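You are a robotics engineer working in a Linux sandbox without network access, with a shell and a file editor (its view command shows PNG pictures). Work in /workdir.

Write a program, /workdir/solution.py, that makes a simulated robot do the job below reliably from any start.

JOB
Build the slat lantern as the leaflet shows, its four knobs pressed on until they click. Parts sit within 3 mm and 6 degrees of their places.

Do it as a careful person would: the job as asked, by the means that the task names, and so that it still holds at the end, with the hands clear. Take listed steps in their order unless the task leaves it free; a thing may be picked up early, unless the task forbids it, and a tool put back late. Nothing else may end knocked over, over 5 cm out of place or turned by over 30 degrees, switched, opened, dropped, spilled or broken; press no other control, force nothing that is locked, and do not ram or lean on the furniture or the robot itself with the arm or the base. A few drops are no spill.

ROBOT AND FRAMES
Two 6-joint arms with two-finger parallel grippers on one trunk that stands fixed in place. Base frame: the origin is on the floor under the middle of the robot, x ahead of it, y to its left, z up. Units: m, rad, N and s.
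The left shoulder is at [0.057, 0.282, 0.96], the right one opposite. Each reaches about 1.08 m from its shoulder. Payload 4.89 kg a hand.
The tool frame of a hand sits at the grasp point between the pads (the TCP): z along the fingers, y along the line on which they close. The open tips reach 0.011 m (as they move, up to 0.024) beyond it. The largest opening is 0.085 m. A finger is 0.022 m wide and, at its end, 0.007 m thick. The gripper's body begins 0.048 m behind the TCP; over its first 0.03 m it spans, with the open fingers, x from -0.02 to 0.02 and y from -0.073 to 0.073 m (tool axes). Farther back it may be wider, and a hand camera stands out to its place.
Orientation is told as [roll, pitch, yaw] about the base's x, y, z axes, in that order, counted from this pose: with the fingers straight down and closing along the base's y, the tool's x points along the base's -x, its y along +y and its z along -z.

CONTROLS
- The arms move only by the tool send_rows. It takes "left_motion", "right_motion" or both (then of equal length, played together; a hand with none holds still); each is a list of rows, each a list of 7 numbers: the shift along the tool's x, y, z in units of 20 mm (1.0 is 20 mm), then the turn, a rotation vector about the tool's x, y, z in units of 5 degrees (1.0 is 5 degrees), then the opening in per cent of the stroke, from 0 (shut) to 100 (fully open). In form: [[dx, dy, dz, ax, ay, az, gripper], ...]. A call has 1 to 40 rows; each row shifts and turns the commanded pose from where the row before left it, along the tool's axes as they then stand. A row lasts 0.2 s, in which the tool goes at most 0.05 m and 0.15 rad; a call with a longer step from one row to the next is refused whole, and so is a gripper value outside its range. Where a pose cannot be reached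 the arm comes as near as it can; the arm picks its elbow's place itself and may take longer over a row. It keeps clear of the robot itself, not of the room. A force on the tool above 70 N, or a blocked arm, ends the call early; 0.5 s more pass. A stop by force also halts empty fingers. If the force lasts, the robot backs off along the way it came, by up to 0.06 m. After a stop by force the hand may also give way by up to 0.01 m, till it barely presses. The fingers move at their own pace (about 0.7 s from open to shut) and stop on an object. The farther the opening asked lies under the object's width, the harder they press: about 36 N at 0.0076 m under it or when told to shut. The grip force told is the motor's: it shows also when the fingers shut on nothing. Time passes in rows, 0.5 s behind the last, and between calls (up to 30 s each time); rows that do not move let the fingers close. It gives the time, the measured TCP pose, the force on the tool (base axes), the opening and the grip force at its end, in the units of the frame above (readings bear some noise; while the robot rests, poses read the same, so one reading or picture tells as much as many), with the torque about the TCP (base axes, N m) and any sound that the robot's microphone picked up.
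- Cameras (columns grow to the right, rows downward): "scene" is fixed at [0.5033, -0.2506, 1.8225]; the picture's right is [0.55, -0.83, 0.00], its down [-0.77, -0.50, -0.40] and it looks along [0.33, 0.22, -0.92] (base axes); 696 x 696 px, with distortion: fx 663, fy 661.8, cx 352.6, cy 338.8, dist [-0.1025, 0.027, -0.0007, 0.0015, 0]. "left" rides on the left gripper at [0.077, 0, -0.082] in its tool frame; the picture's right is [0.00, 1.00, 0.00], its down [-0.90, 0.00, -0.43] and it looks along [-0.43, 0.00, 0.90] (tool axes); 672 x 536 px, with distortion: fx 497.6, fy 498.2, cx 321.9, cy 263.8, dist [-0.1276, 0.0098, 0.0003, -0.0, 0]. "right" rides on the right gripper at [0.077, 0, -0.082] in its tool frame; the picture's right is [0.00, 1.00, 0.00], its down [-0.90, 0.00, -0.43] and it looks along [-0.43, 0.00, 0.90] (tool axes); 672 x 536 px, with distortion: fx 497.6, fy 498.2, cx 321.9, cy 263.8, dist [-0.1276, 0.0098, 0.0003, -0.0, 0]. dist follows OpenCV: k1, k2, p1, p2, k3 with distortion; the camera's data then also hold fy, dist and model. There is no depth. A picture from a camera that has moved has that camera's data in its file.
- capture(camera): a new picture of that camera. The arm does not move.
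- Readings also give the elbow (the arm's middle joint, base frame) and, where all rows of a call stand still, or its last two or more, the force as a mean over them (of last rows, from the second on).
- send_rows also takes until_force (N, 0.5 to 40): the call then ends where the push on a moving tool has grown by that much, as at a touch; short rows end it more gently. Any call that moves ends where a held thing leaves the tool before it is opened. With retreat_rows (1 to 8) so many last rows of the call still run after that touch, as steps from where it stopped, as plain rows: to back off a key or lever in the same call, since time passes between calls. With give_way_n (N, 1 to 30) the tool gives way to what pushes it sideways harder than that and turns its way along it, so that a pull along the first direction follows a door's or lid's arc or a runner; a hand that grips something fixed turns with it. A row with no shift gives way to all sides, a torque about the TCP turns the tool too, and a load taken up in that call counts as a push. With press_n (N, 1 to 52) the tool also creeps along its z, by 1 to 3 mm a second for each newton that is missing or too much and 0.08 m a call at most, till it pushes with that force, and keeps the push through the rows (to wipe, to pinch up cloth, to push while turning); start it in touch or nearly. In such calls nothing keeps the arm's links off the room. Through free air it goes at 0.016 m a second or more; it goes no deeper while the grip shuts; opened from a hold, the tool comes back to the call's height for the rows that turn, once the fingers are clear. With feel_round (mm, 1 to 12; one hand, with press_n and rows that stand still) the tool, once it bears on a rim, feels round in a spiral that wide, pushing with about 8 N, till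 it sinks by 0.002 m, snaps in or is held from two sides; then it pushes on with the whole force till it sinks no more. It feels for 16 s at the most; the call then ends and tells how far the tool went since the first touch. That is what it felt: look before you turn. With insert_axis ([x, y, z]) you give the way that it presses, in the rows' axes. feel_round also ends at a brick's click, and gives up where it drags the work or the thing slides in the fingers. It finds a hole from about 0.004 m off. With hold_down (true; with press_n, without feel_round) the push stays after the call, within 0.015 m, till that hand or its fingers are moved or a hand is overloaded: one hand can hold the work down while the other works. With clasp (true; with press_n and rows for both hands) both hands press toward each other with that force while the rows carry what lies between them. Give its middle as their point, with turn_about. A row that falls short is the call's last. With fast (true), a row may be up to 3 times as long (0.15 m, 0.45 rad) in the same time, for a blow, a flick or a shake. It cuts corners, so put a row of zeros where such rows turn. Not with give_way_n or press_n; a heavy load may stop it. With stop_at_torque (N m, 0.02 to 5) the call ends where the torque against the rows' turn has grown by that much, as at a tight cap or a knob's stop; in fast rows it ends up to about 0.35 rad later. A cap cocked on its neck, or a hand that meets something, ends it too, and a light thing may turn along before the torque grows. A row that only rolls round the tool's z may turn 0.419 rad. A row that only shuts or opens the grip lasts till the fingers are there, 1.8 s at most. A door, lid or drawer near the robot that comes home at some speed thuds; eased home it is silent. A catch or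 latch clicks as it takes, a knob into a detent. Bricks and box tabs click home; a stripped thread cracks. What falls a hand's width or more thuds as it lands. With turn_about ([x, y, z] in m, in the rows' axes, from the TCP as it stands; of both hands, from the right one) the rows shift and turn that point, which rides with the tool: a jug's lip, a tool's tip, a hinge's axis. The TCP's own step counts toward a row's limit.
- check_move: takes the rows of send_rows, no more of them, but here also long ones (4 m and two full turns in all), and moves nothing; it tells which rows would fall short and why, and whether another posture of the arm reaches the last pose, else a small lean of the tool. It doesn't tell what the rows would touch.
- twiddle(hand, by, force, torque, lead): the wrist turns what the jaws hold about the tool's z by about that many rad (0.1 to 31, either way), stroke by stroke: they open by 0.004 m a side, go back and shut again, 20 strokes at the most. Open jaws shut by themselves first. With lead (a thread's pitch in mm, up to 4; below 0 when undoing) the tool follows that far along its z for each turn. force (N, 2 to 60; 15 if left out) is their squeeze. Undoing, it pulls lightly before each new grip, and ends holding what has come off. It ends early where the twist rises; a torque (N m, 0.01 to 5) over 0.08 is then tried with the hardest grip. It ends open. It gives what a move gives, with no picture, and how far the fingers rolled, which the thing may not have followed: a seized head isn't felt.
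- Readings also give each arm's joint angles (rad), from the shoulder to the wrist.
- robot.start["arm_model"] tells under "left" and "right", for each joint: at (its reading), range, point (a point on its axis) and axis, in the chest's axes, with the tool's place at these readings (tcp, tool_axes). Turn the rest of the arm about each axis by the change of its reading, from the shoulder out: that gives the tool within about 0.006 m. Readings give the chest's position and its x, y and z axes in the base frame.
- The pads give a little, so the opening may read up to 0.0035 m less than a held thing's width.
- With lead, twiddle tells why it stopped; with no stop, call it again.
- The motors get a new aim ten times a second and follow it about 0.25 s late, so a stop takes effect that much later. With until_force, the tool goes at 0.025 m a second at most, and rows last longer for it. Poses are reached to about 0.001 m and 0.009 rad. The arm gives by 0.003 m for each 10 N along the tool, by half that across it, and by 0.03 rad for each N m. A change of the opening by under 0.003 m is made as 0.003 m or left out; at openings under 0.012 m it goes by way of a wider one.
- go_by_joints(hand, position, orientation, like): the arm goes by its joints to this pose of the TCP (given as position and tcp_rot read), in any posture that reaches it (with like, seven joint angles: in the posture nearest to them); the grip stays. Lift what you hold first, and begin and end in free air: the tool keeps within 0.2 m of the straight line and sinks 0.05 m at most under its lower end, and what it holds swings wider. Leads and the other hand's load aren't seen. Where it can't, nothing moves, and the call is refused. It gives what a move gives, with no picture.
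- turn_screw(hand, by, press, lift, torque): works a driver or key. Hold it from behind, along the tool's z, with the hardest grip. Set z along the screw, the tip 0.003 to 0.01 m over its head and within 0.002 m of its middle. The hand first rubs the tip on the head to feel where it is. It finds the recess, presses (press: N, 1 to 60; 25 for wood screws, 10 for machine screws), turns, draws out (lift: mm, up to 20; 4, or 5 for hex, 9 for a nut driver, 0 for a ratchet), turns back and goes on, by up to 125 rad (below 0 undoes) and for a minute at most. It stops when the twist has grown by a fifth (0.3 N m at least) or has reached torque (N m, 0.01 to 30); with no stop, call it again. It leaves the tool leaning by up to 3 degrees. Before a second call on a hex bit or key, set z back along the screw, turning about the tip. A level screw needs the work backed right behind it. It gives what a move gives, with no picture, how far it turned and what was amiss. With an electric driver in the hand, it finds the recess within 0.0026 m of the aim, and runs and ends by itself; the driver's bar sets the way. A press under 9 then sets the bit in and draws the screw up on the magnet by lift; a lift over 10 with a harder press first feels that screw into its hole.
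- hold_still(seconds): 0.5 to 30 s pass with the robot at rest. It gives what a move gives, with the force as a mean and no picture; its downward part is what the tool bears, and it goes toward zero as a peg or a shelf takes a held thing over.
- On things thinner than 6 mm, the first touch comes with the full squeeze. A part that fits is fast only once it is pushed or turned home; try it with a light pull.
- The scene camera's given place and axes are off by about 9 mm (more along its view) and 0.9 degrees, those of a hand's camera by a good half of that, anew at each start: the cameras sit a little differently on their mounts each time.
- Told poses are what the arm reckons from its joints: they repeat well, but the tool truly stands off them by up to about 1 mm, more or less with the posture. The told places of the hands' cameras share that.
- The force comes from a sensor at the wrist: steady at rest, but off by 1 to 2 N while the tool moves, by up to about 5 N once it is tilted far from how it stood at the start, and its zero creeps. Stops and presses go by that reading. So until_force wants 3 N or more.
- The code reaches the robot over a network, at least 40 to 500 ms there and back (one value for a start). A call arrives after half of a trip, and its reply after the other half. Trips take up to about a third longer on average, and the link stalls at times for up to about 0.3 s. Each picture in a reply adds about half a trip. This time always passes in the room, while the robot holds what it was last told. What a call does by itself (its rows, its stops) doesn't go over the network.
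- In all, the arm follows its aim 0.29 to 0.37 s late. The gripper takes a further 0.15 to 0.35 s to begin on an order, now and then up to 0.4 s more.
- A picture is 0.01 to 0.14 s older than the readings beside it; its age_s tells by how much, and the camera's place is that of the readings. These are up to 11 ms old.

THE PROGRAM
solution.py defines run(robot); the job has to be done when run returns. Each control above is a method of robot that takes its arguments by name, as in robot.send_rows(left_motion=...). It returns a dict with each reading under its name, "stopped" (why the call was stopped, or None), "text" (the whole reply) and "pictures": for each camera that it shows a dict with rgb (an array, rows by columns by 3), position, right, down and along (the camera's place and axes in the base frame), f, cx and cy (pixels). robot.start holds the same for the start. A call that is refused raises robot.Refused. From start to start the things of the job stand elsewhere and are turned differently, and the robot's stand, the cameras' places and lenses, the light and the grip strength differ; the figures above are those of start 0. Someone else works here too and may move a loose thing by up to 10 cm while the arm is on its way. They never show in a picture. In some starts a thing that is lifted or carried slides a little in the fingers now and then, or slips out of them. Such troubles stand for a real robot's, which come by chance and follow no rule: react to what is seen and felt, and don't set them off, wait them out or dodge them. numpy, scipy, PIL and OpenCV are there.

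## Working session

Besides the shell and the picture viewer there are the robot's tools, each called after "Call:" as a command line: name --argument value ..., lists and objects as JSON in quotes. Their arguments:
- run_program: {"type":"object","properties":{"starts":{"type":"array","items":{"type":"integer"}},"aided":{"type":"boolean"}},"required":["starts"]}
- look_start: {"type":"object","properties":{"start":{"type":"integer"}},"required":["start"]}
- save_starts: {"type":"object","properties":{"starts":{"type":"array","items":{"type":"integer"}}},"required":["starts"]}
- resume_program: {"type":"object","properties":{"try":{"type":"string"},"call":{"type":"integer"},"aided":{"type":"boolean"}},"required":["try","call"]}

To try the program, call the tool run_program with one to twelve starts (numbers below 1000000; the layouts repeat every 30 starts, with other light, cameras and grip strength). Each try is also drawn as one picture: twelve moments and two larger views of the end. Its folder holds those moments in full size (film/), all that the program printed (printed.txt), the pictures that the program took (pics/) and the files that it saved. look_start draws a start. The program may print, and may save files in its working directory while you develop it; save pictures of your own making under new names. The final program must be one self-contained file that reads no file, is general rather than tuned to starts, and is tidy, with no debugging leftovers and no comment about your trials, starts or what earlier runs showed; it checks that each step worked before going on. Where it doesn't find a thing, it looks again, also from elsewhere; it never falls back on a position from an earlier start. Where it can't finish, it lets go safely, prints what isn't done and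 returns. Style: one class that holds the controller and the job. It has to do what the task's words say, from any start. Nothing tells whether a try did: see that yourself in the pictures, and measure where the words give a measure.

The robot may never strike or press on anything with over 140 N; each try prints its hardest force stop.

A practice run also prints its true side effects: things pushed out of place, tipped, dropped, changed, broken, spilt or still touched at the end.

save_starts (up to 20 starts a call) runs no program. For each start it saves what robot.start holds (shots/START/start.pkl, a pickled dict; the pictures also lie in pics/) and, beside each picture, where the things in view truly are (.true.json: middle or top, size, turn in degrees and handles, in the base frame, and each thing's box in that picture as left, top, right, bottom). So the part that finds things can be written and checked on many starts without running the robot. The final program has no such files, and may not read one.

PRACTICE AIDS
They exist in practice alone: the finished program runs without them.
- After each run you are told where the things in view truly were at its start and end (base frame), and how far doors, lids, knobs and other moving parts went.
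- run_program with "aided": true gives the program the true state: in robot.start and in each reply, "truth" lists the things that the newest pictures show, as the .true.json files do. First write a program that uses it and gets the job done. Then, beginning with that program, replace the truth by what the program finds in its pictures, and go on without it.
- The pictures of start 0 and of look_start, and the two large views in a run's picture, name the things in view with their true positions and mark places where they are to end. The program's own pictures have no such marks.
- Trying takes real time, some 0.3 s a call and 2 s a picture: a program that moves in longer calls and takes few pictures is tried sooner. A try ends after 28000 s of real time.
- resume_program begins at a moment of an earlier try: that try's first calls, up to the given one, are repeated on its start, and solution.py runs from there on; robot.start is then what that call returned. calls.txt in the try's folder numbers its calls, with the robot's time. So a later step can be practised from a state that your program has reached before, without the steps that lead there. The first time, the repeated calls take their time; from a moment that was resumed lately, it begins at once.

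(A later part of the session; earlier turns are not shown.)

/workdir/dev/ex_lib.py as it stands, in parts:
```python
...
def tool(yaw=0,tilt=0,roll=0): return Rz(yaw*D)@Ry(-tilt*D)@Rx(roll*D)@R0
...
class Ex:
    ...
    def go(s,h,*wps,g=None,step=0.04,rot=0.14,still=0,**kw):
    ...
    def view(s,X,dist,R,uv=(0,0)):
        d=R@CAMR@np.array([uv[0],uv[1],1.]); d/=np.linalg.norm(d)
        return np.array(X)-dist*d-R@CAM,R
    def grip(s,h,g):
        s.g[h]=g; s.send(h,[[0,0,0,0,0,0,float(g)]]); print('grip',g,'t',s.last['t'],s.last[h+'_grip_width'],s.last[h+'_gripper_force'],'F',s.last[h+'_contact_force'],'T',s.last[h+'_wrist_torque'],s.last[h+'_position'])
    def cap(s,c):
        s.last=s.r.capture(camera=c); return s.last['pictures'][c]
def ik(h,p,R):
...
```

View /workdir/tmp/a.png

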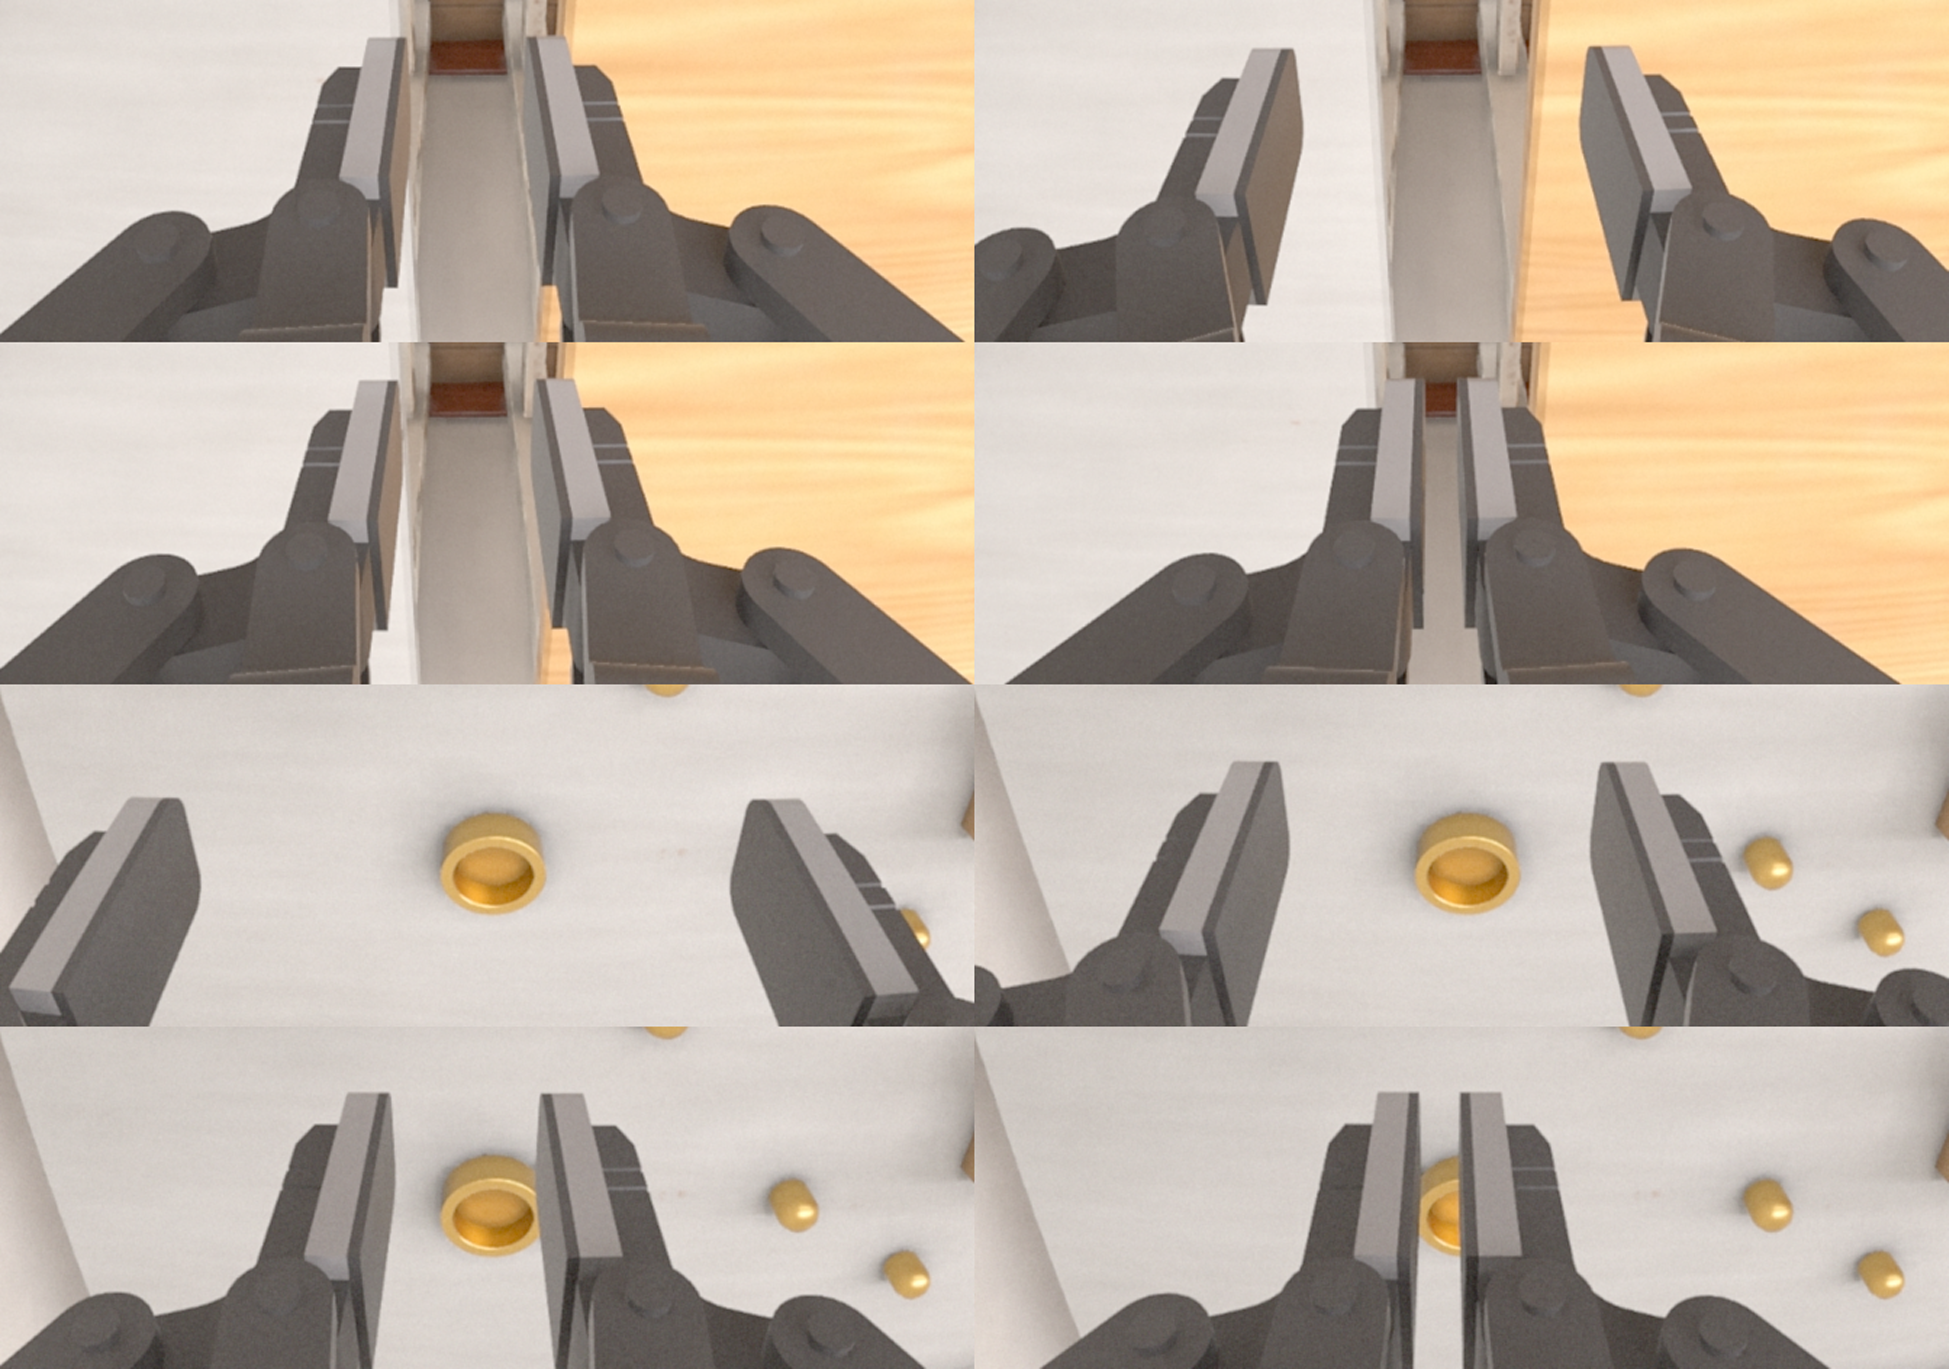

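```bash
cd /workdir/dev; python3 - <<'EOF'
s=open('ex_lib.py').read()
s=s.replace("s.last=s.r.capture(camera=c); return s.last['pictures'][c]","return s.r.capture(camera=c)['pictures'][c]")
open('ex_lib.py','w').write(s)
EOF
cat > ex4.py <<'EOF'
import io,contextlib
def run(robot):
    e=Ex(robot); T0=time.time()
    tr=robot.start['truth']
    B=[x for x in tr if x['name']=='lantern base'][0]; Bc=np.array(B['centre'][:2]+[0.768])
    log=[]
    def cap(h,tag):
        p=e.cap(h); log.append((h,tag,{k:v for k,v in e.last.items() if k not in('pictures','truth','text')},p))
    def look(h,X,dist,R,uv=(0,-0.12)):
        P,R=e.view(X,dist,R,uv)
        if P[2]<0.955 or ik(h,P,R)[0]>0.8: return
        if e.go(h,(P,R),still=2,step=0.048): cap(h,'base')
    with contextlib.redirect_stdout(io.StringIO()) as out:
        e.go('right',([0.6,-0.38,1.15],tool()),still=1)
        for h,s in(('left',-1),('right',1)):
            e.go(h,([0.66,0.45 if s<0 else -0.38,1.15],tool()),still=2); cap(h,'survey')
            e.go(h,([0.66,0.15 if s<0 else -0.12,1.15],tool()),still=2); cap(h,'survey')
            if FULL:
              for yaw,tilt,dist,uv in[(0,0,.30,(0,-.15)),(0,0,.40,(-.3*s,0)),(0,0,.32,(.25*s,-.2)),(0,-15,.29,(0,0)),(20*s,25,.38,(0,-.1)),(90*s,0,.3,(0,-.1)),(-60*s,0,.3,(0,0)),(150*s,-20,.3,(0,-.15))]:
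                look(h,Bc,dist,tool(yaw,tilt),uv)
              e.go(h,([0.7,-0.2*s,1.0],tool(75*s)))
            e.go(h,([0.8,0.5 if s<0 else -0.42,0.97],tool()),still=2); cap(h,'finger')
            for g in(60,20) if FULL else (20,):
                e.grip(h,g); cap(h,'finger')
            e.go(h,([0.6,-0.4*s,1.1],tool()),g=100)
    print([l for l in out.getvalue().split('\n') if 'STOP' in l or 'UNR' in l])
    pickle.dump(log,open('log.pkl','wb'))
    print('wall',T0%10000,time.time()-T0,e.last['t'],len(log))
EOF
(cat ex_lib.py; echo FULL=True; cat ex4.py) > ../solution.py
```

```text
(no output)
```

Call:
run_program --starts '[0,10,24,1,9,14]' --aided true

```text
start 0: the program ran to its end; ended at 94 s after 51 calls; force stops 0; side effects: none; picture: runs/006_start0/film.png
truly, at the start (base frame, m): lantern base middle [0.777, -0.062, 0.754], turned -17.0 degrees; candle dish middle [0.785, -0.349, 0.75], turned 149.0 degrees; pillar candle middle [0.839, -0.426, 0.775], turned -113.0 degrees; corner post middle [0.844, -0.207, 0.83], turned -88.0 degrees; corner post middle [0.72, -0.21, 0.83], turned 2.0 degrees; door post middle [0.906, -0.205, 0.83], turned -88.0 degrees; door post middle [0.782, -0.209, 0.83], turned 92.0 degrees; red slat middle [0.799, 0.114, 0.765], turned -87.0 degrees; red slat middle [0.675, 0.108, 0.765], turned -87.0 degrees; red slat middle [0.891, 0.12, 0.765], turned -87.0 degrees; yellow slat middle [0.737, 0.111, 0.765], turned -87.0 degrees; yellow slat middle [0.922, 0.121, 0.765], turned -87.0 degrees; yellow slat middle [0.829, 0.116, 0.765], turned -87.0 degrees; teal slat middle [0.706, 0.109, 0.765], turned -87.0 degrees; teal slat middle [0.86, 0.118, 0.765], turned -87.0 degrees; teal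 slat middle [0.768, 0.113, 0.765], turned -87.0 degrees
truly, at the end (base frame, m): lantern base middle [0.777, -0.062, 0.754], turned -17.0 degrees; candle dish middle [0.785, -0.349, 0.75], turned 149.0 degrees; pillar candle middle [0.839, -0.426, 0.775], turned -113.0 degrees; corner post middle [0.844, -0.207, 0.83], turned -88.0 degrees; corner post middle [0.72, -0.21, 0.83], turned 2.0 degrees; door post middle [0.906, -0.205, 0.83], turned -88.0 degrees; door post middle [0.782, -0.209, 0.83], turned 92.0 degrees; red slat middle [0.799, 0.114, 0.765], turned -87.0 degrees; red slat middle [0.675, 0.108, 0.765], turned -87.0 degrees; red slat middle [0.891, 0.12, 0.765], turned -87.0 degrees; yellow slat middle [0.737, 0.111, 0.765], turned -87.0 degrees; yellow slat middle [0.922, 0.121, 0.765], turned -87.0 degrees; yellow slat middle [0.829, 0.116, 0.765], turned -87.0 degrees; teal slat middle [0.706, 0.109, 0.765], turned -87.0 degrees; teal slat middle [0.86, 0.118, 0.765], turned -87.0 degrees; teal slat middle [0.768, 0.113, 0.765], turned -87.0 degrees
[]
wall 9348.786247730255 110.364177942276 93.3 23

start 10: the program ran to its end; ended at 78 s after 51 calls; force stops 0; side effects: none; picture: runs/006_start10/film.png
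truly, at the start (base frame, m): lantern base middle [0.776, -0.046, 0.754], turned -118.0 degrees; candle dish middle [0.757, -0.377, 0.75], turned 68.0 degrees; pillar candle middle [0.986, -0.104, 0.775], turned -71.0 degrees; corner post middle [0.81, -0.215, 0.83], turned -90.0 degrees; corner post middle [0.686, -0.215, 0.83], turned 0.0 degrees; door post middle [0.872, -0.216, 0.83], turned -90.0 degrees; door post middle [0.748, -0.215, 0.83], turned 90.0 degrees; red slat middle [0.826, 0.186, 0.765], turned -89.0 degrees; red slat middle [0.702, 0.183, 0.765], turned -89.0 degrees; red slat middle [0.919, 0.188, 0.765], turned -89.0 degrees; yellow slat middle [0.764, 0.184, 0.765], turned -89.0 degrees; yellow slat middle [0.95, 0.188, 0.765], turned -89.0 degrees; yellow slat middle [0.857, 0.186, 0.765], turned -89.0 degrees; teal slat middle [0.733, 0.184, 0.765], turned -89.0 degrees; teal slat middle [0.888, 0.187, 0.765], turned -89.0 degrees; teal slat middle [0.795, 0.185, 0.765], turned -89.0 degrees
truly, at the end (base frame, m): lantern base middle [0.776, -0.046, 0.754], turned -118.0 degrees; candle dish middle [0.757, -0.377, 0.75], turned 68.0 degrees; pillar candle middle [0.986, -0.104, 0.775], turned -71.0 degrees; corner post middle [0.81, -0.215, 0.83], turned -90.0 degrees; corner post middle [0.686, -0.215, 0.83], turned 0.0 degrees; door post middle [0.872, -0.216, 0.83], turned -90.0 degrees; door post middle [0.748, -0.215, 0.83], turned 90.0 degrees; red slat middle [0.826, 0.186, 0.765], turned -89.0 degrees; red slat middle [0.702, 0.183, 0.765], turned -89.0 degrees; red slat middle [0.919, 0.188, 0.765], turned -89.0 degrees; yellow slat middle [0.764, 0.184, 0.765], turned -89.0 degrees; yellow slat middle [0.95, 0.188,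 0.765], turned -89.0 degrees; yellow slat middle [0.857, 0.186, 0.765], turned -89.0 degrees; teal slat middle [0.733, 0.184, 0.765], turned -89.0 degrees; teal slat middle [0.888, 0.187, 0.765], turned -89.0 degrees; teal slat middle [0.795, 0.185, 0.765], turned -89.0 degrees
[]
wall 9346.496313333511 95.84084510803223 78.2 23

start 24: the program ran to its end; ended at 85 s after 53 calls; force stops 0; side effects: none; picture: runs/006_start24/film.png
truly, at the start (base frame, m): lantern base middle [0.768, -0.028, 0.754], turned 5.0 degrees; candle dish middle [0.967, -0.263, 0.75], turned 70.0 degrees; pillar candle middle [0.811, -0.369, 0.775], turned 79.0 degrees; corner post middle [0.898, -0.182, 0.83], turned -91.0 degrees; corner post middle [0.774, -0.179, 0.83], turned -1.0 degrees; door post middle [0.96, -0.183, 0.83], turned -91.0 degrees; door post middle [0.836, -0.18, 0.83], turned 89.0 degrees; red slat middle [0.875, 0.148, 0.765], turned -94.0 degrees; red slat middle [0.752, 0.156, 0.765], turned -94.0 degrees; red slat middle [0.968, 0.142, 0.765], turned -94.0 degrees; yellow slat middle [0.814, 0.152, 0.765], turned -94.0 degrees; yellow slat middle [0.999, 0.14, 0.765], turned -94.0 degrees; yellow slat middle [0.906, 0.146, 0.765], turned -94.0 degrees; teal slat middle [0.783, 0.154, 0.765], turned -94.0 degrees; teal slat middle [0.937, 0.144, 0.765], turned -94.0 degrees; teal slat middle [0.844, 0.15, 0.765], turned -94.0 degrees
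truly, at the end (base frame, m): lantern base middle [0.768, -0.028, 0.754], turned 5.0 degrees; candle dish middle [0.967, -0.263, 0.75], turned 70.0 degrees; pillar candle middle [0.811, -0.369, 0.775], turned 79.0 degrees; corner post middle [0.898, -0.182, 0.83], turned -91.0 degrees; corner post middle [0.774, -0.179, 0.83], turned -1.0 degrees; door post middle [0.96, -0.183, 0.83], turned -91.0 degrees; door post middle [0.836, -0.18, 0.83], turned 89.0 degrees; red slat middle [0.875, 0.148, 0.765], turned -94.0 degrees; red slat middle [0.752, 0.156, 0.765], turned -94.0 degrees; red slat middle [0.968, 0.142, 0.765], turned -94.0 degrees; yellow slat middle [0.814, 0.152, 0.765], turned -94.0 degrees; yellow slat middle [0.999, 0.14, 0.765], turned -94.0 degrees; yellow slat middle [0.906, 0.146, 0.765], turned -94.0 degrees; teal slat middle [0.783, 0.154, 0.765], turned -94.0 degrees; teal slat middle [0.937, 0.144, 0.765], turned -94.0 degrees; teal slat middle [0.844, 0.15, 0.765], turned -94.0 degrees
[]
wall 9365.692291021347 104.77555251121521 85.2 24

start 1: the program ran to its end; ended at 87 s after 53 calls; force stops 0; side effects: none; picture: runs/006_start1/film.png
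truly, at the start (base frame, m): lantern base middle [0.755, 0.034, 0.754], turned -106.0 degrees; candle dish middle [0.694, -0.392, 0.75], turned 61.0 degrees; pillar candle middle [0.827, -0.218, 0.775], turned -71.0 degrees; corner post middle [0.856, -0.105, 0.83], turned -90.0 degrees; corner post middle [0.732, -0.105, 0.83], turned 0.0 degrees; door post middle [0.918, -0.105, 0.83], turned -90.0 degrees; door post middle [0.794, -0.105, 0.83], turned 90.0 degrees; red slat middle [0.86, 0.232, 0.765], turned -87.0 degrees; red slat middle [0.736, 0.227, 0.765], turned -87.0 degrees; red slat middle [0.952, 0.236, 0.765], turned -87.0 degrees; yellow slat middle [0.798, 0.229, 0.765], turned -87.0 degrees; yellow slat middle [0.983, 0.238, 0.765], turned -87.0 degrees; yellow slat middle [0.891, 0.234, 0.765], turned -87.0 degrees; teal slat middle [0.767, 0.228, 0.765], turned -87.0 degrees; teal slat middle [0.922, 0.235, 0.765], turned -87.0 degrees; teal slat middle [0.829, 0.231, 0.765], turned -87.0 degrees
truly, at the end (base frame, m): lantern base middle [0.755, 0.034, 0.754], turned -106.0 degrees; candle dish middle [0.694, -0.392, 0.75], turned 61.0 degrees; pillar candle middle [0.827, -0.218, 0.775], turned -71.0 degrees; corner post middle [0.856, -0.105, 0.83], turned -90.0 degrees; corner post middle [0.732, -0.105, 0.83], turned 0.0 degrees; door post middle [0.918, -0.105, 0.83], turned -90.0 degrees; door post middle [0.794, -0.105, 0.83], turned 90.0 degrees; red slat middle [0.86, 0.232, 0.765], turned -87.0 degrees; red slat middle [0.736, 0.227, 0.765], turned -87.0 degrees; red slat middle [0.952, 0.236, 0.765], turned -87.0 degrees; yellow slat middle [0.798, 0.229, 0.765], turned -87.0 degrees; yellow slat middle [0.983, 0.238,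 0.765], turned -87.0 degrees; yellow slat middle [0.891, 0.234, 0.765], turned -87.0 degrees; teal slat middle [0.767, 0.228, 0.765], turned -87.0 degrees; teal slat middle [0.922, 0.235, 0.765], turned -87.0 degrees; teal slat middle [0.829, 0.231, 0.765], turned -87.0 degrees
[]
wall 9352.389521598816 108.788156747818 86.5 24

start 9: the program ran to its end; ended at 72 s after 51 calls; force stops 0; side effects: none; picture: runs/006_start9/film.png
truly, at the start (base frame, m): lantern base middle [0.776, -0.038, 0.754], turned 140.0 degrees; candle dish middle [0.752, -0.287, 0.75], turned 88.0 degrees; pillar candle middle [0.984, -0.03, 0.775], turned 145.0 degrees; corner post middle [0.926, -0.193, 0.83], turned -92.0 degrees; corner post middle [0.802, -0.189, 0.83], turned -2.0 degrees; door post middle [0.988, -0.195, 0.83], turned -92.0 degrees; door post middle [0.864, -0.191, 0.83], turned 88.0 degrees; red slat middle [0.823, 0.162, 0.765], turned -92.0 degrees; red slat middle [0.699, 0.166, 0.765], turned -92.0 degrees; red slat middle [0.916, 0.158, 0.765], turned -92.0 degrees; yellow slat middle [0.761, 0.164, 0.765], turned -92.0 degrees; yellow slat middle [0.947, 0.157, 0.765], turned -92.0 degrees; yellow slat middle [0.854, 0.161, 0.765], turned -92.0 degrees; teal slat middle [0.73, 0.165, 0.765], turned -92.0 degrees; teal slat middle [0.885, 0.16, 0.765], turned -92.0 degrees; teal slat middle [0.792, 0.163, 0.765], turned -92.0 degrees
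truly, at the end (base frame, m): lantern base middle [0.776, -0.038, 0.754], turned 140.0 degrees; candle dish middle [0.752, -0.287, 0.75], turned 88.0 degrees; pillar candle middle [0.984, -0.03, 0.775], turned 145.0 degrees; corner post middle [0.926, -0.193, 0.83], turned -92.0 degrees; corner post middle [0.802, -0.189, 0.83], turned -2.0 degrees; door post middle [0.988, -0.195, 0.83], turned -92.0 degrees; door post middle [0.864, -0.191, 0.83], turned 88.0 degrees; red slat middle [0.823, 0.162, 0.765], turned -92.0 degrees; red slat middle [0.699, 0.166, 0.765], turned -92.0 degrees; red slat middle [0.916, 0.158, 0.765], turned -92.0 degrees; yellow slat middle [0.761, 0.164, 0.765], turned -92.0 degrees; yellow slat middle [0.947, 0.157, 0.765], turned -92.0 degrees; yellow slat middle [0.854, 0.161, 0.765], turned -92.0 degrees; teal slat middle [0.73, 0.165, 0.765], turned -92.0 degrees; teal slat middle [0.885, 0.16, 0.765], turned -92.0 degrees; teal slat middle [0.792, 0.163, 0.765], turned -92.0 degrees
[]
wall 9351.02607369423 91.09610414505005 72.4 23

start 14: the program ran to its end; ended at 68 s after 45 calls; force stops 0; side effects: none; picture: runs/006_start14/film.png
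truly, at the start (base frame, m): lantern base middle [0.81, -0.059, 0.754], turned -84.0 degrees; candle dish middle [0.646, -0.214, 0.75], turned -31.0 degrees; pillar candle middle [0.802, -0.31, 0.775], turned -11.0 degrees; corner post middle [0.871, -0.206, 0.83], turned -89.0 degrees; corner post middle [0.747, -0.207, 0.83], turned 1.0 degrees; door post middle [0.933, -0.205, 0.83], turned -89.0 degrees; door post middle [0.809, -0.207, 0.83], turned 91.0 degrees; red slat middle [0.862, 0.106, 0.765], turned -92.0 degrees; red slat middle [0.738, 0.11, 0.765], turned -92.0 degrees; red slat middle [0.955, 0.102, 0.765], turned -92.0 degrees; yellow slat middle [0.8, 0.108, 0.765], turned -92.0 degrees; yellow slat middle [0.986, 0.101, 0.765], turned -92.0 degrees; yellow slat middle [0.893, 0.105, 0.765], turned -92.0 degrees; teal slat middle [0.769, 0.109, 0.765], turned -92.0 degrees; teal slat middle [0.924, 0.104, 0.765], turned -92.0 degrees; teal slat middle [0.831, 0.107, 0.765], turned -92.0 degrees
truly, at the end (base frame, m): lantern base middle [0.81, -0.059, 0.754], turned -84.0 degrees; candle dish middle [0.646, -0.214, 0.75], turned -31.0 degrees; pillar candle middle [0.802, -0.31, 0.775], turned -11.0 degrees; corner post middle [0.871, -0.206, 0.83], turned -89.0 degrees; corner post middle [0.747, -0.207, 0.83], turned 1.0 degrees; door post middle [0.933, -0.205, 0.83], turned -89.0 degrees; door post middle [0.809, -0.207, 0.83], turned 91.0 degrees; red slat middle [0.862, 0.106, 0.765], turned -92.0 degrees; red slat middle [0.738, 0.11, 0.765], turned -92.0 degrees; red slat middle [0.955, 0.102, 0.765], turned -92.0 degrees; yellow slat middle [0.8, 0.108, 0.765], turned -92.0 degrees; yellow slat middle [0.986, 0.101, 0.765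], turned -92.0 degrees; yellow slat middle [0.893, 0.105, 0.765], turned -92.0 degrees; teal slat middle [0.769, 0.109, 0.765], turned -92.0 degrees; teal slat middle [0.924, 0.104, 0.765], turned -92.0 degrees; teal slat middle [0.831, 0.107, 0.765], turned -92.0 degrees
[]
wall 9368.738640785217 83.00875234603882 68.3 20
```

```bash
cd /workdir; cat runs/006*/printed.txt; df -h /workdir | tail -1
```

```text
[]
wall 9348.786247730255 110.364177942276 93.3 23
[]
wall 9352.389521598816 108.788156747818 86.5 24
[]
wall 9346.496313333511 95.84084510803223 78.2 23
[]
wall 9368.738640785217 83.00875234603882 68.3 20
[]
wall 9365.692291021347 104.77555251121521 85.2 24
[]
wall 9351.02607369423 91.09610414505005 72.4 23
/dev/vda        252G  2.0G   80G   3% /
```

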